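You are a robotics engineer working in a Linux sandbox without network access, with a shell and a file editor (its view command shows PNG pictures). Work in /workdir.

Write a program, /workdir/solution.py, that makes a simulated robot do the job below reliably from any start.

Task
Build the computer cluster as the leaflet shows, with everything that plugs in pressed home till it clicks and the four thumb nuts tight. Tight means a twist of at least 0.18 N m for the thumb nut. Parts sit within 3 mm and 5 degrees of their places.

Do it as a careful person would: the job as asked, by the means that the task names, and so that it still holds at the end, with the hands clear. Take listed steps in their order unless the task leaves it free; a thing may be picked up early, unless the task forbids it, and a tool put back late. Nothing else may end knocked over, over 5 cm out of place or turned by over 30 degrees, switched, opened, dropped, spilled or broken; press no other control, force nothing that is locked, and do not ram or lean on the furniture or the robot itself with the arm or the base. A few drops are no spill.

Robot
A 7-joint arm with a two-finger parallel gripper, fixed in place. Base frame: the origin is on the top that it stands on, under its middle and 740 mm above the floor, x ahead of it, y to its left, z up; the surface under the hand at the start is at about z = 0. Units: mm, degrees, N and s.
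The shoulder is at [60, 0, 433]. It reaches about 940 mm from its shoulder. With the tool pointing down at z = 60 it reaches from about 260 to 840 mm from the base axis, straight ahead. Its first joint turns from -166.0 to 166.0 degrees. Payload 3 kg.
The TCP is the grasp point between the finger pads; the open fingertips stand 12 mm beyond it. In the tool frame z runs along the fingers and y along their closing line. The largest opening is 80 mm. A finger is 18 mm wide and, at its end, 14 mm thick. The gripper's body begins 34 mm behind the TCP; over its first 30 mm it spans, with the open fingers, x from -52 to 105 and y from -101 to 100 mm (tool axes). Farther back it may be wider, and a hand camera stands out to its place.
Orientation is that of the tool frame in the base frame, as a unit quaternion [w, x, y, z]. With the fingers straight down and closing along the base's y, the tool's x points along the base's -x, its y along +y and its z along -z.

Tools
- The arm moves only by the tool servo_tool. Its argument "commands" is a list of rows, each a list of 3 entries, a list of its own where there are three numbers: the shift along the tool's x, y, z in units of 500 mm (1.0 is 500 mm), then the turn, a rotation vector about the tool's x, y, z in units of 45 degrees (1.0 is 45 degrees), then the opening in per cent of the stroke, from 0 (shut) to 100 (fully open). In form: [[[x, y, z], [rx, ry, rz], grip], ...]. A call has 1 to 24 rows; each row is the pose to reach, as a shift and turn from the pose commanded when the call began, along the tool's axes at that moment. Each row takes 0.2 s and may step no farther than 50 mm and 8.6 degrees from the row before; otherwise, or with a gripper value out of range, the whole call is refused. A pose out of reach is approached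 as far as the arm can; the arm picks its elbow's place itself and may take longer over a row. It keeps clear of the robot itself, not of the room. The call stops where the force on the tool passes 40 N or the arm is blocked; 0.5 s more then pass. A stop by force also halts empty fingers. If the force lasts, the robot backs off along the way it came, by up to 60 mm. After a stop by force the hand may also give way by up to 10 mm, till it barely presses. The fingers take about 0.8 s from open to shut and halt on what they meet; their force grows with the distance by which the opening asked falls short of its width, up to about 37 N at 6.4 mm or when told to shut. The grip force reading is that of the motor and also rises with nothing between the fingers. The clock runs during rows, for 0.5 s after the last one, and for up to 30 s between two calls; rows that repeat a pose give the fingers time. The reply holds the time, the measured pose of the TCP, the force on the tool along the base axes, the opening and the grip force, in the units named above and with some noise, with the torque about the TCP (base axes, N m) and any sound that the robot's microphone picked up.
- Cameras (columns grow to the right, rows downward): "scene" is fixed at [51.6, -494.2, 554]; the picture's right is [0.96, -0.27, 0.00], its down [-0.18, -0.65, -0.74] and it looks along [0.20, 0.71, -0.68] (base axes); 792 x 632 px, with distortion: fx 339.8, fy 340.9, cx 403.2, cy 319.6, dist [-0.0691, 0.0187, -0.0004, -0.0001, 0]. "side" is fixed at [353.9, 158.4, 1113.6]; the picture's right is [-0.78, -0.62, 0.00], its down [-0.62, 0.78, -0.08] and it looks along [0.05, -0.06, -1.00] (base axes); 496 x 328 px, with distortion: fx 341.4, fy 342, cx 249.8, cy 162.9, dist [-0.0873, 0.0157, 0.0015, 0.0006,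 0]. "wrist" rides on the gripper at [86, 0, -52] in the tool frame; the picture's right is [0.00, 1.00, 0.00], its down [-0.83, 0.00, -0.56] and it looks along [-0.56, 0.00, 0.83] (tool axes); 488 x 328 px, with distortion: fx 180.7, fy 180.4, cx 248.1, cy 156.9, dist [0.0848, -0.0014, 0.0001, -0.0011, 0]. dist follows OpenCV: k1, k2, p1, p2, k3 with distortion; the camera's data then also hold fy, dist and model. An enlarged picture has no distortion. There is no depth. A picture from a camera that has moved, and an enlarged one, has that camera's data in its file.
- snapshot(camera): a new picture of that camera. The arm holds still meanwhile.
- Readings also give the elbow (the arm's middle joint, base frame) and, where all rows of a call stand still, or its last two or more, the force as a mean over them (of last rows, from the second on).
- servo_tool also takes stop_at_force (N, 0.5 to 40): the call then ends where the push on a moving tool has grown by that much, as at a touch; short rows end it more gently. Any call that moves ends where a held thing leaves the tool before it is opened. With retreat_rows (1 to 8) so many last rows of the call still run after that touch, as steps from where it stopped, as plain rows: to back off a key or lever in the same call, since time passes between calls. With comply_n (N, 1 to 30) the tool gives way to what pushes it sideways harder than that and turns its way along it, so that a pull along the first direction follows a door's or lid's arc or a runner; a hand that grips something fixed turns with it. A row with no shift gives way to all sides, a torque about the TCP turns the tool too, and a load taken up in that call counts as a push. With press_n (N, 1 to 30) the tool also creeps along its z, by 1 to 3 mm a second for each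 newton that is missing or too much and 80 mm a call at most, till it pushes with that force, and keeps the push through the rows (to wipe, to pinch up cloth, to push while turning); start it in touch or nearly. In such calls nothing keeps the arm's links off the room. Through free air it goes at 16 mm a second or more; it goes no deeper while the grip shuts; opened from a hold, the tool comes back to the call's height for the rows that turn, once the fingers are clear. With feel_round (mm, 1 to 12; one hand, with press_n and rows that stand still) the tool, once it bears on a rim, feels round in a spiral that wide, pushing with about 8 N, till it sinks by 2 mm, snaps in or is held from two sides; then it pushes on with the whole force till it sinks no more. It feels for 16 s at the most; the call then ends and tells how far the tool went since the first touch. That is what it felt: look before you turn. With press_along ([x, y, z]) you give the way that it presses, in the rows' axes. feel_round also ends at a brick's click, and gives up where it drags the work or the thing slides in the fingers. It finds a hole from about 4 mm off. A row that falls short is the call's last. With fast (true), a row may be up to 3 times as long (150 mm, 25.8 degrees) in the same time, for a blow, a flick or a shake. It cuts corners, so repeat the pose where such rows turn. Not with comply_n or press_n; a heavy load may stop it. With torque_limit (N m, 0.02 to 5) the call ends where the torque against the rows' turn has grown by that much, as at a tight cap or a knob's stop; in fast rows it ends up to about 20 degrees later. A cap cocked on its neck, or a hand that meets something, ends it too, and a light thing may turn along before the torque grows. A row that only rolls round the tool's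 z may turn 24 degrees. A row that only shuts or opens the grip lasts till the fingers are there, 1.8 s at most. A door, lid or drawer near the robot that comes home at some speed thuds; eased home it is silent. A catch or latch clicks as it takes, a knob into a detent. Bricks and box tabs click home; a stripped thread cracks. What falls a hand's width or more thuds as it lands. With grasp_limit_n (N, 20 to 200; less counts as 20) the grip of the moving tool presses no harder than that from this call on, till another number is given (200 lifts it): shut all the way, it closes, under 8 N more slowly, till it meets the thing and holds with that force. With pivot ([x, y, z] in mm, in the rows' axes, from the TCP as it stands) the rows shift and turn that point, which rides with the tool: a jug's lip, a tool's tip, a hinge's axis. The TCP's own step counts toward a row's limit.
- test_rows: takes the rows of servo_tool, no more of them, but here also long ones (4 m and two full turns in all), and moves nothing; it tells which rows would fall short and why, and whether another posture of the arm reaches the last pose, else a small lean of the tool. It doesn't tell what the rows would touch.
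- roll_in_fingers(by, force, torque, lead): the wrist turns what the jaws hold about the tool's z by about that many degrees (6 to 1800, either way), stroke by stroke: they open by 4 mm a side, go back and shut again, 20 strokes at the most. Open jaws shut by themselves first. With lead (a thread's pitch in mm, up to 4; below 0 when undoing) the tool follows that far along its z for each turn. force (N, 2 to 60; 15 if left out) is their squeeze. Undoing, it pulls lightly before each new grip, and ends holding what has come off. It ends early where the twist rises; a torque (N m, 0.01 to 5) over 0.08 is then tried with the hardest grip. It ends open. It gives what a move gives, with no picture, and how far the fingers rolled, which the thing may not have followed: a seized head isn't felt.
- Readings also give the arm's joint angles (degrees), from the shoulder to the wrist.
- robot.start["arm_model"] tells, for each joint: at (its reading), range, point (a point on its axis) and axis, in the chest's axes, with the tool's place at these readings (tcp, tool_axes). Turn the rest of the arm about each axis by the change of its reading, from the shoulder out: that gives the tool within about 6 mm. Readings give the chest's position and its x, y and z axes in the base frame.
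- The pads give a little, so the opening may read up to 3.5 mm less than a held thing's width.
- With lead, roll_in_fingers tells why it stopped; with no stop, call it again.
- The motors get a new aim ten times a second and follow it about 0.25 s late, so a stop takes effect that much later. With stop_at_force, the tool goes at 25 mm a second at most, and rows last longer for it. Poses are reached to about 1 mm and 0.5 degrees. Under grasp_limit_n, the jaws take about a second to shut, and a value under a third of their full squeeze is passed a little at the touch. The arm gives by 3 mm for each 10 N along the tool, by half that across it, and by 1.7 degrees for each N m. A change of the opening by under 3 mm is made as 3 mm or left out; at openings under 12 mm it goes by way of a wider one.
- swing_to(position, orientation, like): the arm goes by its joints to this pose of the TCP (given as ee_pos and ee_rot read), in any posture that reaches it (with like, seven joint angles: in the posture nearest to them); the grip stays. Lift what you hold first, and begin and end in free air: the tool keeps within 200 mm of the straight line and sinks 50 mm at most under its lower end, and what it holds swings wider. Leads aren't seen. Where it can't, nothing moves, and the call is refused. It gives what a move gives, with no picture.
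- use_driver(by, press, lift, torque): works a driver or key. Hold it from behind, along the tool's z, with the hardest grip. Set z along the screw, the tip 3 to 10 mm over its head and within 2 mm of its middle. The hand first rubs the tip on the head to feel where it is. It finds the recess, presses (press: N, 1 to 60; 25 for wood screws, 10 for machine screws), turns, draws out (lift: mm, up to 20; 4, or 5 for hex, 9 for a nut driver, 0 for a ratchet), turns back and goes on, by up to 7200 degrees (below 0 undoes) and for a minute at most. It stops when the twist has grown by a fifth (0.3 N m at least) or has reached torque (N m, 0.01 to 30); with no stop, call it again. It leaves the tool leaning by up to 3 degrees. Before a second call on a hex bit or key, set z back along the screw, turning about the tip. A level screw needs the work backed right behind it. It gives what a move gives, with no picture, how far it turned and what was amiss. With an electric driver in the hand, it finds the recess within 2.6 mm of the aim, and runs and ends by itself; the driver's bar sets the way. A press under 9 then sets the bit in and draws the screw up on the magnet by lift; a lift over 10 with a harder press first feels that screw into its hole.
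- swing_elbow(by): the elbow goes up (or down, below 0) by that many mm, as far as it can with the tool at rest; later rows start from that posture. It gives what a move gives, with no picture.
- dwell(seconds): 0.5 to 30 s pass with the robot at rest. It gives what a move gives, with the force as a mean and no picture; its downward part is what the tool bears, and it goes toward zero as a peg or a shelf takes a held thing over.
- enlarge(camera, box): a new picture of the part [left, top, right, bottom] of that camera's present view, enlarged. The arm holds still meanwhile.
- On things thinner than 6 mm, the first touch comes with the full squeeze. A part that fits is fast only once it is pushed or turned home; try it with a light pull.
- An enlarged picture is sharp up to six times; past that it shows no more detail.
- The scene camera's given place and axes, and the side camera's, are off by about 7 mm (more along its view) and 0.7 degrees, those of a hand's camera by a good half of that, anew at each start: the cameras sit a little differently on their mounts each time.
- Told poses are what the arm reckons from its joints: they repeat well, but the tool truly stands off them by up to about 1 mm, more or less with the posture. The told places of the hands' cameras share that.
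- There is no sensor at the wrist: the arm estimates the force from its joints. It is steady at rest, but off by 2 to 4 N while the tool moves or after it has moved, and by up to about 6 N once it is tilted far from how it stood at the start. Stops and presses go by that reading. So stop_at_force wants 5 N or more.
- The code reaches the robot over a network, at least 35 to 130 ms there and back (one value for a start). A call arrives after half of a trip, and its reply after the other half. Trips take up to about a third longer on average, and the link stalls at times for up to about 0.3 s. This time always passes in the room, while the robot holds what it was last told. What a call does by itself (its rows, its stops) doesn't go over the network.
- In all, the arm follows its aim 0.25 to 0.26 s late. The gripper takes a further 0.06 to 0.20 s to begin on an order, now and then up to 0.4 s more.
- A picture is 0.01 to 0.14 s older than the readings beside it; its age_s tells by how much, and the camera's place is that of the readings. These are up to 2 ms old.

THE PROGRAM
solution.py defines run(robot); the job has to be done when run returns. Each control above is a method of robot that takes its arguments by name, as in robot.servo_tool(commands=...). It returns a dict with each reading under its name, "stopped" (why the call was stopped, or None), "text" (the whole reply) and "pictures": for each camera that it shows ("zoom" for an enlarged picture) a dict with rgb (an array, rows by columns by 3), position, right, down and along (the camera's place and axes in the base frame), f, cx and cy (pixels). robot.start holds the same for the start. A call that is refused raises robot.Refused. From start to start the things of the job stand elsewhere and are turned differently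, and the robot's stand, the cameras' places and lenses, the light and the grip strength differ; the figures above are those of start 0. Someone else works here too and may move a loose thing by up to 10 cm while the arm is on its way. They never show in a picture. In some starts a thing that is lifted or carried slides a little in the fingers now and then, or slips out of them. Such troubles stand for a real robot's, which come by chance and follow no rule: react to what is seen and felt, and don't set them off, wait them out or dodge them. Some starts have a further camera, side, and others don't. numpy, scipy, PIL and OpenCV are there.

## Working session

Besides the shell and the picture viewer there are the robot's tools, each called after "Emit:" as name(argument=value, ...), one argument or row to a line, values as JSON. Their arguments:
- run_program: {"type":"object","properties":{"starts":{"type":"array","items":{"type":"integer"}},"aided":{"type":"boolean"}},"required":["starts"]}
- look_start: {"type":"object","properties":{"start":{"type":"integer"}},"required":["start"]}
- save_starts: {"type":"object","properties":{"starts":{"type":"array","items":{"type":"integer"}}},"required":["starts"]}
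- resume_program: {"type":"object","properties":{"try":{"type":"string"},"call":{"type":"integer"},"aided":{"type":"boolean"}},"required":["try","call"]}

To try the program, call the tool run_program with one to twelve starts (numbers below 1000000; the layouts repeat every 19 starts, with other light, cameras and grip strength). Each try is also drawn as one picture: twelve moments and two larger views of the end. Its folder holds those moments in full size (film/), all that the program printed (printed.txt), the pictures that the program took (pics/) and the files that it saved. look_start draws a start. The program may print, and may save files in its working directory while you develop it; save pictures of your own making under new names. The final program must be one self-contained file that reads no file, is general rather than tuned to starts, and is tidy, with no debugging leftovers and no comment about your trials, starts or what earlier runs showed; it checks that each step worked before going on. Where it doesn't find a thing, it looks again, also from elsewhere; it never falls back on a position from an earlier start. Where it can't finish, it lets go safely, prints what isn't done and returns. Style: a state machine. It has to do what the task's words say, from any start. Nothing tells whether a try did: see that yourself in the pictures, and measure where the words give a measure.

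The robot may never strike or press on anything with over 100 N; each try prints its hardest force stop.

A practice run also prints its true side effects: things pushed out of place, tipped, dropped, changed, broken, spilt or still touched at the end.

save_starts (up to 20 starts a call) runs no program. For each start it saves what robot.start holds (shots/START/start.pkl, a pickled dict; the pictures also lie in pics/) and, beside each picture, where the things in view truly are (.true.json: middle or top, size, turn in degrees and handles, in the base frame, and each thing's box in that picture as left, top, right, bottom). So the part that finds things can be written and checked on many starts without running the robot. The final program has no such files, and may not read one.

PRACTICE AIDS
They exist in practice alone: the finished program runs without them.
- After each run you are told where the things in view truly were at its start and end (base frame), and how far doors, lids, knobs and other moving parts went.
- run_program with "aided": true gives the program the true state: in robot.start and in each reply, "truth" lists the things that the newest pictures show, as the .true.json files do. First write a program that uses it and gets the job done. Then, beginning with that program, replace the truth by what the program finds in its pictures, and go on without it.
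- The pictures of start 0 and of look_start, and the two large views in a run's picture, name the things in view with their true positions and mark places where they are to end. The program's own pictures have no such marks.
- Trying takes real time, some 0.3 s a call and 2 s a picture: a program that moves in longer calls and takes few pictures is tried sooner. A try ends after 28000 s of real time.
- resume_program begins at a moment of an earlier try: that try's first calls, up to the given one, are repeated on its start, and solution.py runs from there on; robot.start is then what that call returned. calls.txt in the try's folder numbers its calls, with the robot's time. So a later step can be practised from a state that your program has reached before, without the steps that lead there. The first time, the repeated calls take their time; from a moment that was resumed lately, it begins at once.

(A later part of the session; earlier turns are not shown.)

```bash
cd /workdir/dev; cat p6_plan.py p0_base.py
```

```text
# ----------------------------------------------------------------------------- grips and moves

HALF_TURNS = [UPRIGHT, turn(EZ, 180)]
SPINS = [turn(EZ, yaw) for yaw in range(0, 360, 30)]
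LEANS = [UPRIGHT] + [turn(spin[:3, 0], lean) for lean in (20, 40) for spin in SPINS[::2]]
ALIKE = {"fuse": HALF_TURNS, "deck": HALF_TURNS, "nut": SPINS, "spacer": SPINS}

# the blocks by which things can be held, each with the axis along which the jaws close
HOLDS = {
    "card": [(MODELS["red"].solids[0], 1), (MODELS["red"].solids[0], 2), (MODELS["red"].solids[1], 1),
             (Solid((-0.75, 12.2), (-22, 22), (20, 35.8)), 0)],
    **{kind: [(body, 0), (body, 1), (Solid((tab.lo[0], tab.hi[0]), (-8, 8), (tab.lo[2], body.hi[2])), 2)]
       for kind in ("drive", "power", "fuse") for body, tab in [MODELS[kind].solids[:2]]},
    "spacer": [(Solid((-3, 3), (-7.5, 7.5), (0, 60)), 1)], "nut": [(Solid((-3, 3), (-12.7, 12.7), (5, 16)), 1)],
    "board": [(solid, 0) for solid in MODELS["board"].solids if solid.colour in ("blue", "yellow")],
    "deck": [(MODELS["deck"].solids[0], axis) for axis in (0, 1)],
}
HOLDERS = {**{colour: {"card tray": CARD_HOLDERS} for colour in CARD_COLOURS},
           "drive": {"card tray": DRIVE_HOLDERS, "power tray": [POWER_HOLDER]}, "power": {"power tray": [POWER_HOLDER]},
           "fuse": {"card tray": CARD_HOLDERS, "power tray": [FUSE_HOLDER]}}
PLAY, CLOSEST, HOVER, DROP, PUSH = 3.5, 1.0, 50.0, 2.5, 50.0
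IN_THE_WAY = 5.0
CAMERA = np.array([86.0, 0.0, -52.0])


def alike(kind):
    return np.array(ALIKE.get(kind, [UPRIGHT]))


def guises(thing):
    """The poses that a thing may as well be said to have. Round things get a level y axis."""
    at = thing.at
    if thing.kind in ("spacer", "nut"):
        at = at @ turn(EZ, heading(at[2, :2]))
    ends = [at, at @ shift(z=60) @ turn(EX, 180)] if thing.kind == "spacer" else [at]
    return np.vstack([end @ alike(thing.kind) for end in ends if end[2, 2] > -0.5 or len(ends) == 1])


class Grips:
    """Ways to hold a thing: the tool's poses in its frame, the widths held, costs, and a number for each direction."""

    def __init__(self, tools, widths, costs, families):
        self.tools, self.widths, self.costs, self.families = (np.array(v) for v in (tools, widths, costs, families))

    def only(self, rows):
        return Grips(self.tools[rows], self.widths[rows], self.costs[rows], self.families[rows])


def grips_of(kind, ends):
    """The grips on a kind of thing that come from above at each end of a move.

    Good ones cover much of a block's face and lie near the thing's middle.
    """
    pad, found = lattice(spread(-9, 9, 2.5), [0], spread(-5.5, FINGERTIP, 2.5)), []
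    ups = [np.vstack([site.poses[:, 2, :3] for site in sites]) for sites in ends]
    for (block, axis), tilt in itertools.product(HOLDS["card" if kind in CARD_COLOURS else kind], range(0, 360, 5)):
        frame, half = pose(block.middle, np.roll(AXES, axis - 1, 0)), np.roll(block.half, 1 - axis)
        hand = frame @ turn(EY, tilt)
        if any((up @ hand[:3, 2]).min() > -np.cos(np.radians(sites[0].steepest)) for up, sites in zip(ups, ends)):
            continue
        tip, ticks = carry(turn(EY, tilt), [(-9, 0, FINGERTIP), (9, 0, FINGERTIP)]), []
        for k in (0, 2):  # from where the fingertips nearly reach the block's far side
            way, step = np.sign(tip[:, k].sum()), np.clip(half[k] / 4, 1.2, 3.5)
            deepest = half[k] - 1.6 - (way * tip[:, k]).max() if abs(tip[:, k].mean()) > 5 and half[k] > 3 else 0
            ticks.append((way or 1) * deepest + step * np.arange(-24, 25))
        places = lattice(ticks[0], [0], ticks[1])
        places = places[(np.abs(places) < half + 12).all(1)]
        points = places[:, None] + carry(turn(EY, tilt), pad)
        touch = (0.5 + (half - np.abs(points))[..., ::2] / 2.4).clip(0, 1).prod(-1)
        area = touch.mean(1) * 18 * 17.5
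        centres = np.einsum("np,npa->na", touch, points) / (touch.sum(1, keepdims=True) + 1e-6)
        lever = np.linalg.norm(carry(frame, centres) - MODELS[kind].middle, axis=1)
        astray = np.linalg.norm(centres - points.mean(1), axis=1)
        cost, good = 60 / (area + 1) + (lever / 30) ** 2 + (astray / 14) ** 2, area > 14
        for side in HALF_TURNS[:1 if kind in ALIKE else 2]:
            tools = np.tile(np.float32(hand @ side), (good.sum(), 1, 1))
            tools[:, :3, 3] = carry(frame, places[good])
            found.append((tools, np.full(len(tools), 2 * half[1]), cost[good], np.full(len(tools), len(found))))
    return Grips(*map(np.concatenate, zip(*found))) if found else None


def way_up(tools):
    """The direction in which the fingers leave a thing: as nearly upward as runs along their pads."""
    return unit(EZ - tools[..., :3, 1] * tools[..., 2, 1:2])


def tightness(gap, blocked=np.inf):
    return np.where(gap < CLOSEST, blocked, np.exp(-np.maximum(gap - CLOSEST, 0) / 2.5))


class Site:
    """Somewhere for a thing to be: poses in a host's frame or on the table.

    depth tells how deep it goes in there, roll how far the hand has to turn it either way, and play how far
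    each finger stands off it when the jaws are open.
    """

    def __init__(self, use, host, poses, depth=0.0, cost=0.0, roll=0.0):
        self.use, self.host, self.local, self.depth, self.cost, self.roll = use, host, np.array(poses), depth, cost, roll
        self.steepest, self.easy_tilt = (4, 17) if roll else (32, 17) if use == "goal" else (68, 65)
        self.play = PLAY / 2 if host and not roll else PLAY

    @property
    def poses(self):
        return self.host.at @ self.local if self.host else self.local


class End:
    """One end of a move: what each grip costs in each pose of the thing there, as far as that has been checked."""

    def __init__(self, room, thing, sites, grips, near, fixed):
        self.room, self.thing, self.grips, self.near, self.fixed = room, thing, grips, near, fixed
        self.sites = [site for site in sites for _ in site.local]
        self.poses = np.vstack([site.poses for site in sites])
        self.plain = np.array([self.plain_cost(site, at) for site, at in zip(self.sites, self.poses)], np.float32)
        self.tight, self.effort = np.full_like(self.plain, -1), np.full_like(self.plain, 0.45)
        self.cost = self.plain
        self.blockers, self.postures = {}, {}
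        self.others = [other for other in room.but(thing) if other.distance(self.poses[:, :3, 3]).min() < 200]

    def plain_cost(self, site, at):
        """What the hand's tilt, its nearness to the table and, where it rolls, its being off the axis cost."""
        rows = np.float32(at[2]) @ self.grips.tools
        tilt, cost = np.degrees(np.arccos(np.clip(-rows[:, 2], -1, 1))), np.full(len(rows), np.inf)
        for width in np.unique(self.grips.widths):
            fit = (tilt < site.steepest) & (self.grips.widths == width)
            floor = (rows[fit, :3] @ hand_at(round(width + 2 * site.play, 1)).corners.T).min(1, initial=1e3) + rows[fit, 3]
            cost[fit] = site.cost + tightness(floor) + (tilt[fit] / site.easy_tilt) ** 2
        pressed = site.use == "goal" and self.thing.kind in PLUGS
        return cost + (site.roll / 5 + pressed / 150) * (self.grips.tools[:, :2, 3] ** 2).sum(1)

    def least_costs(self, guess):
        """Each grip's cost in its best pose; guess stands for the clearance of directions that weren't looked at."""
        self.cost = self.plain + np.where(self.tight < 0, np.float32(guess), self.tight) + self.effort
        return self.cost.min(0)

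    def paths(self, places, rows):
        """The tool's poses from above down to the grip, and through its rolls there."""
        tools = self.poses[places] @ self.grips.tools[rows]
        rise = np.array([self.sites[k].depth for k in places])[:, None] + HOVER
        paths = np.repeat(tools[:, None], 5, 1)
        paths[..., :3, 3] += (rise * [1, 0.55, 0.28, 0.1, 0])[..., None] * way_up(tools)[:, None]
        roll = self.sites[0].roll
        rolls = [tools[:, None] @ turn(EZ, roll * part) for part in (0.5, 1, 0.5, 0, -0.5, -1, -0.5, 0) if roll]
        return np.hstack([paths, *rolls])

    def gaps(self, place, row):
        """How near the hand and the thing come to each other thing on the way."""
        path, site, model = self.paths([place], [row])[0], self.sites[place], self.thing.model
        opening, others = round(self.grips.widths[row] + 2 * site.play, 1), self.others
        gaps = {other: gap.min() for other, gap in self.room.hand_gaps(path, opening, others, 12).items()}
        if site.use != "here":
            others = [other for other in others if other.loose or site.use == "table"]
            for other, gap in self.room.load_gaps(model, path @ inverse(self.grips.tools[row]), others, 12).items():
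                gaps[other] = min(gaps.get(other, FAR), gap.min())
        gaps = {other: gap - (other.doubt if other else 0) for other, gap in gaps.items()}
        own = hand_at(opening).distance(carry(inverse(path[2:5]) @ self.poses[place], model.shell)).min()
        in_hand = len(self.grips.tools) == 1
        return {**gaps, self.thing: FAR if own > site.play - 0.5 else max(own, CLOSEST) if in_hand else own}

    def check_clearance(self, rows):
        """Checks some grips; the others of their direction can have at most as much more room as they lie apart."""
        new = [key for key in zip(self.cost[:, rows].argmin(0), rows) if key not in self.blockers]
        for place, row in new:
            kin = np.flatnonzero(self.grips.families == self.grips.families[row])
            off = np.linalg.norm(self.grips.tools[kin, :3, 3] - self.grips.tools[row, :3, 3], axis=1)
            gaps = self.gaps(place, row)
            movable = [other for other in gaps if other not in (None, self.thing, *self.fixed) and other.loose]
            least = sum(tightness(gap + off, IN_THE_WAY if other in movable else np.inf) for other, gap in gaps.items())
            self.tight[place, kin] = np.maximum(self.tight[place, kin], least + 0.25)
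            self.tight[place, row] = least[kin == row][0]
            self.blockers[place, row] = [other for other in movable if gaps[other] < CLOSEST]
        return len(new)

    def check_reach(self, rows):
        keys = zip(self.cost[:, rows].argmin(0), self.grips.families[rows])
        new = {key: row for key, row in zip(keys, rows) if key not in self.postures}
        if new:
            paths = self.paths([place for place, _ in new], list(new.values()))
            for (place, family), path, q, cost in zip(new, paths, *self.room.follow(paths[:, ::2], self.near)):
                mouth = carry(self.poses[place], (self.sites[place].depth - 6) * EZ + lattice([-4, 4], [-8, 8], [8]))
                screens = [other for other in self.others if other.kind not in FURNITURE]
                eye = carry(path[2], CAMERA)
                blind = self.room.hidden(mouth, eye, screens).mean() + max(0, 1 - 2 * unit(eye - mouth.mean(0))[2])
                self.postures[place, family] = q
                self.effort[place, self.grips.families == family] = 0.4 * cost + 1.5 * blind * bool(self.sites[place].host)
        return len(new)

    def stop(self, row):
        """The best way to use this grip, or None if that has yet to be checked."""
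        place = self.cost[:, row].argmin()
        q, blockers = self.postures.get((place, self.grips.families[row])), self.blockers.get((place, row))
        return None if q is None or blockers is None else Stop(self.sites[place], self.poses[place], q, blockers)


Stop = namedtuple("Stop", "site at q blockers")
Move = namedtuple("Move", "cost grip width stops")


def plan(room, thing, ends, near, limit, fixed, grips=None):
    """The cheapest grip that works at each end of a move; an end is a list of sites. None if none costs under limit.

    Loose things may be in its way, but not the fixed ones. Grips like those that have failed cost more.
    """
    grips = all(ends) and (grips or grips_of(thing.kind, ends))
    if not grips:
        return None
    for sites in ends:
        grips = grips.only(np.isfinite(End(room, thing, sites, grips, near, fixed).plain.min(0)))
    for failed in thing.failed:
        grips.costs += 0.7 * np.exp(-np.linalg.norm((grips.tools - failed)[:, :3] * [3, 3, 3, 0.1], axis=(1, 2)))
    ends = [End(room, thing, sites, grips, near, fixed) for sites in ends]
    for tries in range(1000):
        hopeful = grips.costs + sum(end.least_costs(0.3) for end in ends)
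        total = grips.costs + sum(end.least_costs(0.3 + tries / 60) for end in ends)
        rows = np.flatnonzero(hopeful < limit)
        rows = rows[np.argsort(total[rows])]
        if not len(rows):
            break
        best, stops = rows[0], [end.stop(rows[0]) for end in ends]
        if all(stops):
            return Move(total[best], np.float64(grips.tools[best]), grips.widths[best], stops)
        leaders = rows[np.sort(np.unique(grips.families[rows], return_index=True)[1])]
        if not any(end.check_clearance(leaders[:1]) for end in ends):
            any(end.check_reach(leaders[:12]) for end in ends)
    return None


def holders(room, thing):
    """The holders that a plug-in part can stand in. It is let go a little above their rims."""
    return [Site("holder", tray, [shift(*place, HOLDER_TOP + DROP) @ side for side in HALF_TURNS], -thing.model.lo[2] - DROP, 2.5)
            for kind, places in HOLDERS.get(thing.kind, {}).items() for tray in room.of(kind) for place in places]


def handiness(room, things, places):
    """How good places on the table are for taking something from among these things, and the space there."""
    out = (places - room.chain.shoulder) * [1, 1, 0]
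    marks = places + 10 * EZ - np.multiply.outer([0, 70], unit(out))
    space = np.min([thing.distance(marks + height * EZ).min(0) for thing in things for height in (0, 70)], axis=0)
    space = np.minimum(space, room.wall_gap(places) - 100)
    return 10 + np.minimum(space, 120) / 20 - np.abs(np.linalg.norm(out, axis=1) - 510) / 120, space


def handy_poses(room, thing, rest, place):
    """Poses of a thing at a place; a plug-in part that lies is turned so that the hand can come at it aslant."""
    poses = np.array([resting(thing.model, spin @ rest, place[None])[0] for spin in SPINS])
    if thing.kind not in PLUGS or abs(rest[2, 2]) > 0.5:
        return poses[::3]
    paths = np.array([[pointing(place + height * EZ, heading(at[:, 2]), -50) for height in (70, 15)] for at in poses])
    gaps = np.min([*room.hand_gaps(paths[:, 1], 50, room.but(thing)).values()], axis=0)
    cost = room.follow(paths, HOME)[1] + tightness(gaps - 10, IN_THE_WAY)
    return poses[np.argsort(cost)[:max(1, min(3, (cost < cost.min() + 1).sum()))]]


def free_spots(room, thing, cost, grips):
    """Sites on the bare table where a thing is easy to take again; in the hand it may also be set down as it hangs."""
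    places = room.places(25, 40 + thing.model.radius)
    (worth, space), way = handiness(room, room.but(thing), places), np.linalg.norm(places - thing.middle, axis=1)
    worth = (worth - way / 500) * (space > thing.model.radius + 10) * (way > 60 * thing.moves)
    rests = [(rest, 2.5 * (k > 0)) for k, rest in enumerate(rests_of(thing.kind)) if k == 0 or abs(rest[2, 2]) < 0.5]
    rests += [(DOWN @ pose(axes=grips.tools[0, :3, :3].T), 12)] if grips else []
    return [Site("table", None, handy_poses(room, thing, rest, places[k]), cost=cost + extra)
            for k in peaks(places[:, None], worth, 150, 2) for rest, extra in rests]


def next_move(room, thing, goals, near, fixed=(), grips=None):
    """The move that gets a thing on its way to one of the goals: there, into a holder or to a better spot.

    Without goals it only gets out of the way. With grips it is in the hand already.
    """
    start = [] if grips else [[Site("here", None, guises(thing))]]
    detour = {"fuse": 9, "drive": 7}.get(thing.kind, 6 if thing.kind in PLUGS else 3.5) + 3 * thing.moves
    best = None
    for sites in (goals, holders(room, thing) if (goals or grips) and not thing.site else []) * (not thing.doubt):
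        best = plan(room, thing, start + [sites], near, best.cost if best else 24, fixed, grips) or best
    if (not best or best.cost > detour + 1) and (thing.moves < 3 or grips or not goals):
        spots = free_spots(room, thing, detour if goals else 0, grips)
        best = plan(room, thing, start + [spots], near, best.cost if best else 34, fixed, grips) or best
    return best


def plan_push(room, thing, near):
    """A way for the shut fingers to slide a thing to a handier place: the tool's path and its first posture, or None."""
    hand, others, points = hand_at(0.0), room.but(thing), carry(thing.at, thing.model.shell[::3])
    paths, costs, foot = [], [], thing.middle * [1, 1, 0]
    for way in carry(np.array(SPINS), [EX])[:, 0]:
        places = np.outer([0, PUSH / 2, PUSH], way)
        gain = np.diff(handiness(room, room.of("stand", "leaflet", "base"), foot + places[::2])[0])[0]
        gaps = room.load_gaps(thing.model, np.array([moved(thing.at, by) for by in places]), others).values()
        if gain > 0.2 and all(gap.min() > min(gap[0] - 1, 2) for gap in gaps):
            for tool in (lean @ spin @ DOWN for lean in LEANS[:7] for spin in SPINS):
                tool = moved(tool, foot + (max(points[:, 2].min(), 0) + 2 - lowest(tool, hand.corners)) * EZ)
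                while hand.distance(carry(inverse(tool), points)).min() < 4:
                    tool = moved(tool, -2 * way)
                paths.append([moved(tool, by) for by in (HOVER * EZ, 20 * EZ, *places)])
                costs.append(-gain - 10 * tool[2, 2])
    if paths:
        paths = np.array(paths)
        gaps = np.min([*room.hand_gaps(paths.reshape(-1, 4, 4), 0.0, others, 12).values()], axis=0)
        costs += tightness(gaps.reshape(len(paths), -1).min(1) - DOUBT / 2)
        rows = np.argsort(costs)[:60]
        q, effort = room.follow(paths[rows, ::2], near)
        best = np.argmin(costs[rows] + 0.4 * effort)
        return (paths[rows[best]], q[best]) if costs[rows[best]] + effort[best] < np.inf else None
    return None


"""Builds the computer cluster of the leaflet with one arm and its wrist camera.

Every thing on the table has a model made of boxes and cylinders. The models are fitted to the
wrist camera's pictures, and grips and paths are planned among them. Plug-in parts that lie flat
are first stood up in their tray's holder and then taken again from above.
Units are mm, degrees and N; a pose is a 4 x 4 matrix.
"""
import itertools
from collections import Counter, namedtuple
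from functools import cached_property, lru_cache

import cv2
import numpy as np
from scipy.optimize import least_squares
from scipy.sparse.csgraph import dijkstra
from scipy.spatial import ConvexHull
from scipy.spatial.transform import Rotation

cv2.setNumThreads(1)
EX, EY, EZ = AXES = np.eye(3)


# ----------------------------------------------------------------------------- poses

def unit(v):
    v = np.asarray(v, float)
    return v / np.maximum(np.linalg.norm(v, axis=-1, keepdims=True), 1e-9)


def pose(place=(0, 0, 0), axes=AXES):
    out = np.eye(4)
    out[:3, :3], out[:3, 3] = axes, place
    return out


def shift(x=0.0, y=0.0, z=0.0):
    return pose((x, y, z))


def turn(axis, degrees):
    return pose(axes=Rotation.from_rotvec(unit(axis) * np.radians(degrees)).as_matrix())


def flat(x, y, z, yaw):
    return shift(x, y, z) @ turn(EZ, yaw)


def inverse(t):
    return np.linalg.inv(t)


def carry(t, points):
    """Points as a pose carries them; with several poses, one set of points for each."""
    return np.asarray(points) @ np.swapaxes(t[..., :3, :3], -1, -2) + (t[:3, 3] if t.ndim == 2 else t[:, None, :3, 3])


def lowest(t, points):
    """The height of the lowest of the carried points."""
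    return (t[..., 2, :3] @ np.transpose(points)).min(-1) + t[..., 2, 3]


def moved(t, by):
    """The pose t, shifted along the base's axes."""
    return pose(t[:3, 3] + by, t[:3, :3])


def twist(t):
    """Shift and rotation vector of a pose."""
    return np.r_[t[:3, 3], Rotation.from_matrix(t[:3, :3]).as_rotvec(degrees=True)]


def untwist(v):
    return pose(v[:3], Rotation.from_rotvec(v[3:], degrees=True).as_matrix())


def apart(a, b):
    """Distance and angle between two poses."""
    v = twist(inverse(a) @ b)
    return np.linalg.norm(v[:3]), np.linalg.norm(v[3:])


def heading(v):
    return np.degrees(np.arctan2(v[1], v[0]))


def angle(a, b):
    return np.degrees(np.arccos(np.clip(np.dot(unit(a), unit(b)), -1, 1)))


def spread(lo, hi, step):
    """The middles of equal cells, no longer than step, from lo to hi."""
    n = max(1, int(np.ceil((hi - lo) / step)))
    return lo + (np.arange(n) + 0.5) * (hi - lo) / n


def lattice(*ranges):
    return np.stack(np.meshgrid(*ranges, indexing="ij"), -1).reshape(-1, len(ranges))
```

```bash
cd /workdir/dev; cat p2_vision.py p4_body.py
```

```text
# ----------------------------------------------------------------------------- pictures

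# hue, saturation and brightness against the table's, each from and to
COLOURS = {
    "red": ((-14, 11), (0.35, 9), (0.08, 9)), "orange": ((14, 31), (0.33, 9), (0.35, 9)),
    "brass": ((32, 66), (0.26, 0.72), (0.3, 9)), "yellow": ((42, 62), (0.48, 9), (0.1, 9)),
    "green": ((130, 172), (0.2, 9), (0.12, 9)), "blue": ((210, 238), (0.36, 9), (0.1, 9)),
    "purple": ((256, 297), (0.28, 9), (0.1, 9)), "black": (None, (-1, 9), (-1, 0.3)),
    "dark": (None, (-1, 0.36), (-1, 0.56)), "steel": ((190, 260), (0.04, 0.3), (0.4, 1.2)),
    "pale": (None, (-1, 0.22), (0.45, 9)),
}
LOOKS_LIKE = {"yellow": ("brass",), "brass": ("yellow", "orange"), "grille": ("black", "print"), "dark": ("black",),
              "black": ("print",)}


def within(value, bounds, soft):
    return np.clip(np.minimum(value - bounds[0], bounds[1] - value) / soft + 0.5, 0, 1)


def camera_of(picture):
    axes = np.array([picture[k] for k in ("right", "down", "along")]).T
    return pose(picture["position"], Rotation.from_matrix(axes).as_matrix())


class View:
    """An enlarged picture of the wrist camera, with the hand as it stood; seat is the camera's told pose on the tool."""

    def __init__(self, picture, tool, opening, seat, mount):
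        self.rgb, self.f = picture["rgb"], picture["f"]
        self.centre = np.array([picture["cx"], picture["cy"]]) - 0.5
        self.size = np.array(self.rgb.shape[1::-1])
        self.tool, self.told, self.opening, self.hand = tool, tool @ seat, opening, hand_at(round(opening, 1))
        self.aim(mount)
        self.white, self.known, self.hidden, self.maps = None, [], None, {}

    def aim(self, mount):
        """Takes account of how the camera truly sits on its mount."""
        self.camera = self.told @ mount
        self.eye, self.axes = self.camera[:3, 3], self.camera[:3, :3]

    def prepare(self, white, hidden):
        """Sets the table's colour, and the test for which places the room's fixtures hide."""
        self.white, self.hidden, self.maps = white, hidden, {}

    def discount(self, known):
        """Sets the things whose colours are not to count for any other."""
        self.known, self.maps = known, {key: found for key, found in self.maps.items() if key[0] in ("edges", "clear") and key[1]}

    def project(self, points):
        c = (points - self.eye) @ self.axes
        return c[..., :2] / np.maximum(c[..., 2:], 1) * self.f + self.centre

    def inside(self, pixels, margin=2):
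        return ((pixels >= margin) & (pixels <= self.size - 1 - margin)).all(-1)

    def shows(self, point, radius):
        return self.inside(self.project(point), -radius * self.scale(point))

    def sees(self, points, covers):
        """Which points neither the hand nor one of some things hides."""
        seen = np.ones(len(points), bool)
        for cover, place in [(self.hand, self.tool), *((other.model, other.at) for other in covers)]:
            back = inverse(place)
            seen[seen] = ~cover.hides(carry(back, points[seen]), carry(back, self.eye))
        return seen

    def ground(self, pixels, z):
        """Where the rays through these pixels meet the level z."""
        ray = np.insert((pixels - self.centre) / self.f, 2, 1, axis=-1) @ self.axes.T
        return self.eye + ray * ((z - self.eye[2]) / np.minimum(ray[..., 2:], -1e-3))

    def scale(self, point):
        """Pixels to the mm at a point."""
        return self.f / max((point - self.eye) @ self.axes[:, 2], 20)

    def outline(self, shapes, grow):
        """A mask of convex shapes, each given by its corners."""
        mask = np.zeros(self.rgb.shape[:2], np.uint8)
        for corners in shapes:
            if ((corners - self.eye) @ self.axes[:, 2]).min() > 10:
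                cv2.fillConvexPoly(mask, cv2.convexHull(self.project(corners).round().astype(np.int32)), 1)
        return cv2.dilate(mask, np.ones((2 * int(grow) + 1,) * 2, np.uint8))

    def packed(self, name, level):
        """A map of the picture in bytes, halved level times: its edges' directions, what is in the clear, or a colour."""
        if (name, level) not in self.maps:
            if name == "edges":
                found = self.edge_layer(level) * self.layer("clear", level)[..., None]
            elif level > 1:
                found = cv2.pyrDown(self.layer(name, level - 1))
            elif name == "clear":
                found = self.clear_layer(level)
            else:
                found = self.colour_layer(name, level) * self.layer("clear", level)
            self.maps[name, level] = np.uint8(127.0 * found + 128.5)
        return self.maps[name, level]

    def layer(self, name, level):
        return (self.packed(name, level) - np.float32(128)) / 127

    def read(self, name, level, x, y):
        """A map's values at some of its pixels; nought outside the picture."""
        return (cv2.remap(self.packed(name, level), x, y, cv2.INTER_LINEAR, borderValue=(128, 128)) - np.float32(128)) / 127

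    def reduced(self, level):
        rgb = self.rgb
        for _ in range(level):
            rgb = cv2.pyrDown(rgb)
        return np.float32(rgb)

    @lru_cache(maxsize=8)
    def tone(self, level):
        return cv2.GaussianBlur(np.log(self.reduced(level) + 40), (0, 0), 0.7 if level == 0 else 0.3)

    def clear_layer(self, level):
        clear = 1 - self.outline([carry(self.tool, finger.corners) for finger in self.hand.fingers], 2 + self.scale(self.tool[:3, 3]))
        if self.hidden:
            rows, columns = (spread(0, end, 10) for end in self.size[::-1])
            hidden = self.hidden(self.ground(lattice(rows, columns)[:, ::-1], 10), self.eye).reshape(len(rows), -1)
            clear = clear * (1 - cv2.resize(np.float32(cv2.dilate(np.uint8(hidden), None)), tuple(self.size)))
        return clear[::level + 1, ::level + 1]

    def edge_layer(self, level):
        x, y = (cv2.Sobel(self.tone(level), -1, *order, scale=1 / 8) for order in ((1, 0), (0, 1)))
        even, odd = (cv2.transform(product, np.ones((1, 3))) for product in (x * x - y * y, 2 * x * y))
        strength = cv2.magnitude(even, odd) + (0.025 * 1.3 ** level) ** 2
        return cv2.GaussianBlur(cv2.merge([even / strength, odd / strength]), (0, 0), 0.8)

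    def colour_layer(self, name, level):
        if name == "grille":
            return np.maximum(self.layer("black", level), self.layer("print", level))
        scale = self.scale(self.ground(self.size / 2, 10))
        shapes = [carry(thing.at, solid.corners) for thing in self.known if self.shows(thing.middle, thing.model.radius)
                  for solid in thing.model.solids
                  if solid.colour == name or name in LOOKS_LIKE.get(solid.colour, ()) and solid.half[2] > 1.5]
        free = 1 - self.outline(shapes, 1 + scale)[::level + 1, ::level + 1] if shapes else 1
        rgb = self.reduced(0 if name == "print" else level)
        balanced = cv2.transform(rgb, np.c_[np.diag(1 / self.white), 2 / self.white])
        hue, saturation, brightness = cv2.split(cv2.cvtColor(balanced, cv2.COLOR_RGB2HSV))
        if name == "print":
            paper = cv2.morphologyEx(brightness, cv2.MORPH_CLOSE, np.ones((2 * int(scale + 1) + 1,) * 2, np.uint8))
            ink = within(1 - brightness / paper, (0.14, 9), 0.1) * (paper > 0.5) * (saturation < 0.25)
            ink = cv2.GaussianBlur(cv2.pyrDown(ink) if level else ink, (0, 0), 2 * scale / (level + 1))
            return within(ink, (0.17, 9), 0.2) * free
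        hues, saturations, brightnesses = COLOURS[name]
        found = within(saturation, saturations, 0.4 * saturations[0] if hues else 0.1) * within(brightness, brightnesses, 0.1)
        return found * free * (within(hue - 360 * np.float32(hue > 330), hues, 5) if hues else 1)


def table_colour(views):
    pixels = np.vstack([view.rgb[::8, ::8].reshape(-1, 3) for view in views]).astype(float)
    brightness = pixels.sum(1)
    lo, hi = np.percentile(brightness, [55, 85])
    return np.median(pixels[(brightness >= lo) & (brightness <= hi)], axis=0)


def sample(image, pixels):
    return cv2.remap(image, pixels.astype(np.float32), None, cv2.INTER_LINEAR, borderMode=cv2.BORDER_REPLICATE)


class Edges:
    """A model's edges in one view, each with the steps in tone that cross its normal."""

    def __init__(self, model, at, view, reach, covers):
        points, tangents, seen, lifted = model.edges_from(carry(inverse(at), view.eye))
        points, lifted = carry(at, points), carry(at, lifted)
        seen &= view.inside(view.project(points), 3)
        seen[seen] = view.sees(lifted[seen], covers)
        self.view, self.index, self.count = view, np.flatnonzero(seen), int(seen.sum())
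        self.local = carry(inverse(at), points[seen])
        if not self.count:
            return
        self.pixels = view.project(points[seen])
        along = unit(view.project(points[seen] + tangents[seen] @ at[:3, :3].T) - self.pixels)
        self.normals = along[:, ::-1] * [-1, 1]
        span = int(np.ceil(reach)) + 2
        line = self.pixels[:, None] + np.arange(-span, span + 1)[:, None] * self.normals[:, None]
        profile = sum(sample(view.tone(0), line + s * along[:, None]) for s in (-2, 0, 2)) / 3
        step = np.linalg.norm(profile[:, 2:] - profile[:, :-2], axis=2) / 2
        before, here, after = step[:, :-2], step[:, 1:-1], step[:, 2:]
        bend = np.minimum(before - 2 * here + after, -1e-6)
        self.offsets = np.arange(2 - span, span - 1) + np.clip((before - after) / (2 * bend), -0.5, 0.5)
        self.strength = np.where((here >= before) & (here > after), here ** 2 / (here ** 2 + 0.02 ** 2), 0)
        self.strength *= (here / step.max(1, keepdims=True).clip(1e-6)) ** 0.3

    def misses(self, at, width):
        """For each point the way to the likeliest step (pixels), and how much that step counts."""
        now = ((self.view.project(carry(at, self.local)) - self.pixels) * self.normals).sum(1)
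        way = self.offsets - now[:, None]
        worth = self.strength * np.exp(-0.5 * (way / width) ** 2)
        best = np.arange(self.count), worth.argmax(1)
        return way[best], worth[best]

    def slopes(self, at, frame):
        """How the points move along their normals with a small twist in the given frame."""
        view, points = self.view, carry(at, self.local)
        c = (points - view.eye) @ view.axes
        push = np.c_[self.normals, -(self.normals * c[:, :2]).sum(1) / c[:, 2]] * (view.f / c[:, 2:])
        push = push @ view.axes.T @ frame[:3, :3]
        return np.c_[push, np.cross(carry(inverse(frame), points), push) * np.radians(1)]


FREE = (30, 30, 30, 30, 30, 30)
LEVEL = (30, 30, 0.02, 0.01, 0.01, 30)


def fit(model, at, views, doubt=FREE, reach=3.0, covers=(), frame=None):
    """Moves a model till its edges lie on the pictures' edges.

    doubt holds how far the pose may be off along and about the axes of frame (the model's own if not given),
    reach how many mm the edges are looked for; covers are things that may hide some. Gives the pose and the share of the edges that were met.
    """
    hinge = shift(*model.middle) if frame is None else inverse(at) @ frame
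    start, stiffness, support = at @ hinge, 1 / np.square(doubt), 0.0
    for part in (1.0, 0.45, 0.2):
        widths = [max(reach * part * view.scale(at[:3, 3]), 1.6) / 2 for view in views]
        found = [(Edges(model, at, view, 2.5 * width, covers), width) for view, width in zip(views, widths)]
        found = [(edges, width) for edges, width in found if edges.count > 3]
        if not found:
            return at, 0.0
        for _ in range(4):
            normal, pull = np.diag(stiffness), -stiffness * twist(inverse(start) @ at @ hinge)
            for edges, width in found:
                way, worth = edges.misses(at, width)
                slopes = edges.slopes(at, at @ hinge)
                weighted = slopes.T * (worth / width ** 2 * min(1, 40 / edges.count))
                normal, pull = normal + weighted @ slopes, pull + weighted @ way
            at = at @ hinge @ untwist(np.linalg.solve(normal, pull)) @ inverse(hinge)
        support = np.concatenate([edges.misses(at, 1.0)[1] for edges, _ in found]).mean()
    return at, float(support)


def likeness(model, poses, views, grain, samples=60):
    """How well the model, in each of many like poses, explains the pictures; grain is the mm that don't matter.

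    With fewer than ten samples only the colours count.
    """
    outline, due = np.zeros((2, len(poses)))
    met, weights = np.zeros((2, len(model.colours), len(poses)))
    middles = carry(poses, [model.middle])[:, 0]
    for view in views:
        rows = np.flatnonzero(view.inside(view.project(middles), -model.radius * view.scale(view.ground(view.size / 2, 10))))
        if not len(rows):
            continue
        middle = middles[rows].mean(0)
        level = int(np.clip(np.round(np.log2(grain * view.scale(middle) / 1.6)), 0, 5))
        sight = unit(view.eye - middle) @ poses[rows[0], :3, :3]
        rims, ends, patches = model.look_from(tuple(np.round(sight * 4)), samples)
        lens = np.array([[view.f, 0, view.centre[0]], [0, view.f, view.centre[1]], [0, 0, 2 ** level]]) @ inverse(view.camera)[:3]
        lens = np.float32(lens @ poses[rows]).transpose(1, 0, 2).reshape(-1, 4)

        def project(points):
            x, y, z = (lens @ points).reshape(3, len(rows), -1)
            z = 1 / np.maximum(z, 1)
            return x * z, y * z

        x, y = project(rims)
        right, bottom = (view.size - 1) / 2 ** level
        share = (view.read("clear", level, x, y) + ((x >= 0) & (y >= 0) & (x <= right) & (y <= bottom))).mean(1) / 2
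        due[rows] += share
        for name, points, weight in patches:
            met[model.colours.index(name), rows] += weight * view.read(name, level, *project(points)).mean(1)
            weights[model.colours.index(name), rows] += weight * share
        if samples >= 10:
            found = view.read("edges", level, x, y)
            x, y = np.subtract(project(ends), (x, y))
            outline[rows] += ((found[..., 0] * (y * y - x * x) - found[..., 1] * (2 * x * y)) / (x * x + y * y + 1e-6)).mean(1)
    shares = np.clip(met / (weights + 1e-3), 0, 1)
    colour = np.exp((weights * np.log(shares + 0.05)).sum(0) / (weights.sum(0) + 1e-3)) - 0.05
    like_table = weights[np.equal(model.colours, "pale")].sum(0) / (weights.sum(0) + 1e-3)
    colour = colour.clip(0) * np.minimum(weights.sum(0) / 0.9, 1) * (1 - 0.7 * like_table ** 4)
    return np.sqrt(colour * outline.clip(0) / np.maximum(due, 0.9)) if samples >= 10 else colour


def polish(model, at, views, scatter, grain, cost=lambda poses: 0, axes=AXES):
    """Improves a pose by rounds of random trials; scatter holds the mm and degrees of the first, in the given axes."""
    random, scatter = np.random.default_rng(0), np.array(scatter, float)
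    for _ in range(6):
        trials = random.normal(size=(160, 6)) * scatter * np.minimum(np.arange(160), 1)[:, None]
        poses = nudged(at, model.middle, trials, axes)
        scores = likeness(model, poses, views, grain) - cost(poses)
        best = trials[np.argsort(-scores)[:14]]
        at = nudged(at, model.middle, best[:6].mean(0, keepdims=True), axes)[0]
        scatter, grain = 0.35 * scatter + 0.65 * best.std(0), grain * 0.85
    return at


def nudged(at, middle, twists, axes):
    """Many poses: at, shifted along some axes and turned about them through its point middle."""
    poses = np.tile(at, (len(twists), 1, 1))
    poses[:, :3, :3] = Rotation.from_rotvec(twists[:, 3:] @ axes.T, degrees=True).as_matrix() @ at[:3, :3]
    poses[:, :3, 3] = carry(at, middle) + twists[:, :3] @ axes.T - poses[:, :3, :3] @ middle
    return poses


class Imprint:
    """How a thing in the hand looks: points on it, evenly spread in a picture, and the edges that show at them."""

    def __init__(self, model, at, view, covers):
        points = np.vstack([solid.skin_samples(model.step / 7, rim=True) for solid in model.solids if solid.hard])
        points = np.random.default_rng(0).permutation(points[view.inside(view.project(carry(at, points[:, :3])), 4)])[:30000]
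        points = carry(at, points[:, :3] + 0.3 * points[:, 3:])
        points = points[view.sees(points, covers) & ~model.hides(carry(inverse(at), points), carry(inverse(at), view.eye))]
        self.marks = {}
        for level, cell in ((1, 3), (3, 8)) * (len(points) > 200):
            even = points[np.sort(np.unique(view.project(points) // cell, axis=0, return_index=True)[1])[:1000 * 4 // (level + 1)]]
            self.marks[level] = carry(inverse(at), even), self.edges(even[None], view, level)[0]

    def edges(self, points, view, level):
        x, y = np.float32(view.project(points) / 2 ** level).transpose(2, 0, 1).copy()
        return view.read("edges", level, x, y)

    def find(self, at, view, covers, doubt):
        """The pose to which the thing has slid between the pads, if it has, and how well that matches.

        Left alone, a thing slides mostly downward and turns a little; doubt widens that.
        """
        def tried(start, reach, count, level):
            ticks, (points, edges) = np.linspace(-reach, reach, count), marks[level]
            poses = nudged(start, pivot, lattice(ticks, [0], ticks, [0], 2 * ticks, [0]), axes)
            found = np.concatenate([self.edges(carry(some, points), view, level).reshape(len(some), -1) for some in np.array_split(poses, count)])
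            size = np.linalg.norm(edges) + 1e-6
            scores = found @ edges.ravel() / (size * np.maximum(np.linalg.norm(found, axis=1), FLOOR * size))
            aside, _, down = ((carry(poses, [pivot])[:, 0] - view.tool[:3, 3]) @ axes).T
            turned = np.degrees(np.arcsin(poses[:, :3, :3] @ (axes[:, 0] @ at[:3, :3]) @ axes[:, 2]))
            worth = scores - STIFF / doubt * np.linalg.norm([aside / 1.2, np.maximum(down / 4, -down), turned / 4], axis=0)
            return poses[worth.argmax()], scores[worth.argmax()], worth.max()

        marks, up = {}, way_up(view.tool)
        axes, pivot = np.array([np.cross(up, view.tool[:3, 1]), view.tool[:3, 1], -up]).T, carry(inverse(at), view.tool[:3, 3])
        for level, (points, edges) in self.marks.items():
            seen = view.sees(carry(at, points), covers)
            marks[level] = points[seen], edges[seen]
        if not marks or len(marks[3][0]) < 20:
            return at, 1.0
        _, score, worth = tried(at, 0.15, 3, 1)
        found = [(at, score, worth + 0.02)]
        for start in (at, tried(at, 14, 17, 3)[0]):
            for reach in (1.5, 0.6, 0.2):
                start, score, worth = tried(start, reach, 7, 1)
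            found.append((start, score, worth))
        self.stay = found[0][1]
        return max(found, key=lambda entry: entry[2])[:2]


FLOOR, STIFF = 0.9, 0.04


# ----------------------------------------------------------------------------- the robot's body

class Hull:
    """A convex piece of the hand."""

    def __init__(self, corners):
        self.corners = np.array(corners, float)
        planes = np.unique(ConvexHull(self.corners).equations.round(4), axis=0)
        self.normals, self.offsets = planes[:, :3].T, planes[:, 3]

    def distance(self, points):
        return (self.normals.T @ points.reshape(-1, 3).T + self.offsets[:, None]).max(0).reshape(points.shape[:-1])

    def hides(self, points, eye, margin):
        start = points @ self.normals + self.offsets - margin
        fall = start - (eye @ self.normals + self.offsets - margin)
        cross = start / np.where(np.abs(fall) < 1e-6, 1e-6, fall)
        return np.where(fall > 0, cross, 0).max(-1).clip(0) < np.where(fall > 0, 1, cross).min(-1).clip(None, 1)


def prism(outline, half_width):
    """A piece of the hand from its outline in the tool's x and z."""
    return Hull([(x, y, z) for x, z in outline for y in (-half_width, half_width)])


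FINGERTIP, PALM, STROKE = 12.0, -34.0, 80.0
HOME = np.array([0, -20, 0, 135, 0, 65, 0.0])
HAND_BODY = [prism([(-18, -33), (18, -33), (-25, -44), (25, -44), (-33, -104), (33, -104)], 103),
             prism([(-54, -44), (-20, -44), (-54, -104), (-20, -104)], 19),
             prism([(72, -59), (94, -46), (113, -70), (92, -85)], 17),
             prism([(20, -68), (20, -90), (90, -62), (90, -85)], 17)]


class Hand:
    """The hand in the tool's frame, at one opening."""

    def __init__(self, opening):
        outline = [(9, 0, FINGERTIP), (9, 13.5, FINGERTIP), (9, 13.5, -5.5), (10.5, 0, PALM), (10.5, 25, -23), (10.5, 25, PALM)]
        self.fingers = [Hull([(end * x, side * (opening / 2 + y), z) for x, y, z in outline for end in (-1, 1)])
                        for side in (-1, 1)]
        self.pieces = self.fingers + HAND_BODY
        self.corners = np.vstack([piece.corners for piece in self.pieces])

    def distance(self, points):
        return np.min([piece.distance(points) for piece in self.pieces], axis=0)

    def hides(self, points, eye, margin=0.8):
        return np.any([piece.hides(points, eye, margin) for piece in self.fingers + HAND_BODY[:1]], axis=0)


@lru_cache(maxsize=None)
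def hand_at(opening):
    return Hand(opening)


class Chain:
    """The arm's kinematics. Its methods take many postures at once."""

    # link, joint whose point it is measured from with the arm stretched, offset, radius
    BALLS = [(0, 1, (-15, 0, -300), 100), (0, 1, (0, 0, -190), 72), (0, 1, (0, 0, -100), 82), (0, 1, (0, 0, 0), 110),
             (2, 3, (0, -45, 0), 66), (2, 3, (0, 45, 0), 66), (3, 3, (-82, 0, 90), 64), (4, 4, (0, 0, -200), 60),
             (4, 4, (0, 65, -110), 55), (4, 4, (0, 70, 0), 64), (5, 4, (0, 0, 0), 57), (5, 4, (-88, 0, -10), 55),
             (6, 4, (-88, 0, 70), 50), (6, 4, (-40, 0, 80), 42)]
    TRUNK = 4

    def __init__(self, start):
        model = start["arm_model"]
        chest = pose(start["chest position"], np.array(start["chest axes"]).T)
        self.lo, self.hi = np.array(model["range"]).T
        self.points, self.axes = carry(chest, model["point"]), unit(np.array(model["axis"]) @ chest[:3, :3].T)
        back = self.links(-np.array([model["at"]]))[0]
        self.points = np.array([carry(t, point) for t, point in zip(back, self.points)])
        self.axes = np.einsum("jab,jb->ja", back[:, :3, :3], self.axes)
        self.tip = back[-1] @ chest @ pose(model["tcp"], Rotation.from_matrix(np.array(model["tool_axes"]).T).as_matrix())
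        self.shoulder = self.points[1]
        self.ball_links = [link for link, *_ in self.BALLS]
        self.ball_places = np.array([np.r_[self.points[joint] + offset, 1] for _, joint, offset, _ in self.BALLS])
        self.radii = np.array([radius for *_, radius in self.BALLS], float)
        self.trunk = self.ball_places[:self.TRUNK, :3]

    def links(self, q):
        cross = np.cross(AXES, self.axes[:, None])
        a = np.radians(q)[..., None, None]
        spin = AXES + np.sin(a) * cross + (1 - np.cos(a)) * (cross @ cross)
        links = np.zeros(q.shape + (4, 4))
        links[..., :3, :3], links[..., 3, 3] = spin, 1
        links[..., :3, 3] = self.points - np.einsum("njab,jb->nja", spin, self.points)
        for k in range(1, 7):
            links[:, k] = links[:, k - 1] @ links[:, k]
        return links

    def tool(self, q):
        return self.links(np.atleast_2d(q))[:, -1].reshape(np.shape(q)[:-1] + (4, 4)) @ self.tip

    def balls(self, q):
        return np.einsum("nkab,kb->nka", self.links(q)[:, self.ball_links], self.ball_places)[..., :3]

    def margin(self, q):
        """Degrees left to the nearest stop."""
        return np.minimum(q - self.lo, self.hi - q).min(-1)

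    def eased(self, q):
        """The postures, drawn back from the stops."""
        return np.clip(q, self.lo + 4, self.hi - 4)

    def strain(self, q):
        """How awkward a posture is, and the slope of that."""
        low, high = np.exp((self.lo - q) / 10), np.exp((q - self.hi) / 10)
        aside = np.array([0, 0, 1, 0, 0.2, 0, 0]) / 150 ** 2
        return (low + high + aside * q ** 2).sum(-1), (high - low) / 10 + 2 * aside * q

    def solve(self, goals, q, steps, ease=0.0):
        """Moves postures to their goals, the shortest way as the servo does, or with ease away from the stops.

        Gives the postures and which of them got there.
        """
        for step in range(steps + 1):
            links = self.links(q)
            tool = links[:, -1] @ self.tip
            swivel = Rotation.from_matrix(goals[..., :3, :3] @ tool[:, :3, :3].transpose(0, 2, 1)).as_rotvec()
            error = np.c_[goals[..., :3, 3] - tool[:, :3, 3], 300 * swivel]
            if step == steps:
                return q, np.linalg.norm(error, axis=1) < 1.5
            axes = np.einsum("njab,jb->nja", links[..., :3, :3], self.axes)
            points = np.einsum("njab,jb->nja", links[..., :3, :3], self.points) + links[..., :3, 3]
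            slope = np.concatenate([np.cross(axes, tool[:, None, :3, 3] - points), 300 * axes], 2) * np.radians(1)
            drift = np.clip(-ease * self.strain(q)[1], -6, 6) * (step < steps - 4)
            gram = slope.transpose(0, 2, 1) @ slope + 0.01 * np.eye(6)
            rest = error - np.einsum("nj,nja->na", drift, slope)
            change = drift + (slope @ np.linalg.solve(gram, rest[..., None]))[..., 0]
            change *= np.minimum(1, 25 / np.abs(change).max(1, keepdims=True).clip(1e-9))
            q = np.clip(q + change, self.lo, self.hi)

    def legs(self, a, b):
        """Postures that split a swing into parts in which the tool stays near the straight line."""
        places = self.tool(np.linspace(a, b, 9))[:, :3, 3]
        stray = np.linalg.norm(places - np.linspace(places[0], places[-1], 9), axis=1).max()
        if stray > 100 or places[:, 2].min() < min(places[0, 2], places[-1, 2]) - 30 or np.abs(a - b)[:6].max() > 80:
            return self.legs(a, (a + b) / 2) + self.legs((a + b) / 2, b)
        return [b] if np.abs(a - b).max() > 0.05 else []

    def postures(self, goals, near):
        """Several tries at a posture for each goal: an array goals x tries x 7, and which are good."""
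        goals = np.array(goals)
        seeds = np.array([near] + [(0, 25, side * 40 * flip, 140, side * (20 + 120 * flip), 25 - 40 * flip, 0)
                                   for side in (-1, 1) for flip in (0, 1)], float)
        q = np.tile(seeds, (len(goals), 1, 1))
        q[:, 1:, 0] = heading((goals[:, :3, 3] - self.shoulder).T)[:, None] - 0.6 * seeds[1:, 2]
        goals, q = np.repeat(goals, len(seeds), 0), q.reshape(-1, 7)
        for _ in range(3):
            own = self.tool(q)[:, :3, :3].transpose(0, 2, 1) @ goals[:, :3, :3]
            roll = np.degrees(np.arctan2(own[:, 1, 0] - own[:, 0, 1], own[:, 0, 0] + own[:, 1, 1]))
            middle = (self.lo[6] + self.hi[6]) / 2
            q[:, 6] = np.clip((q[:, 6] + roll - middle + 180) % 360 - 180 + middle, self.lo[6], self.hi[6])
            q, there = self.solve(goals, q, 10, ease=200)
        return q.reshape(-1, len(seeds), 7), (there & (self.margin(q) > 3)).reshape(-1, len(seeds))
```

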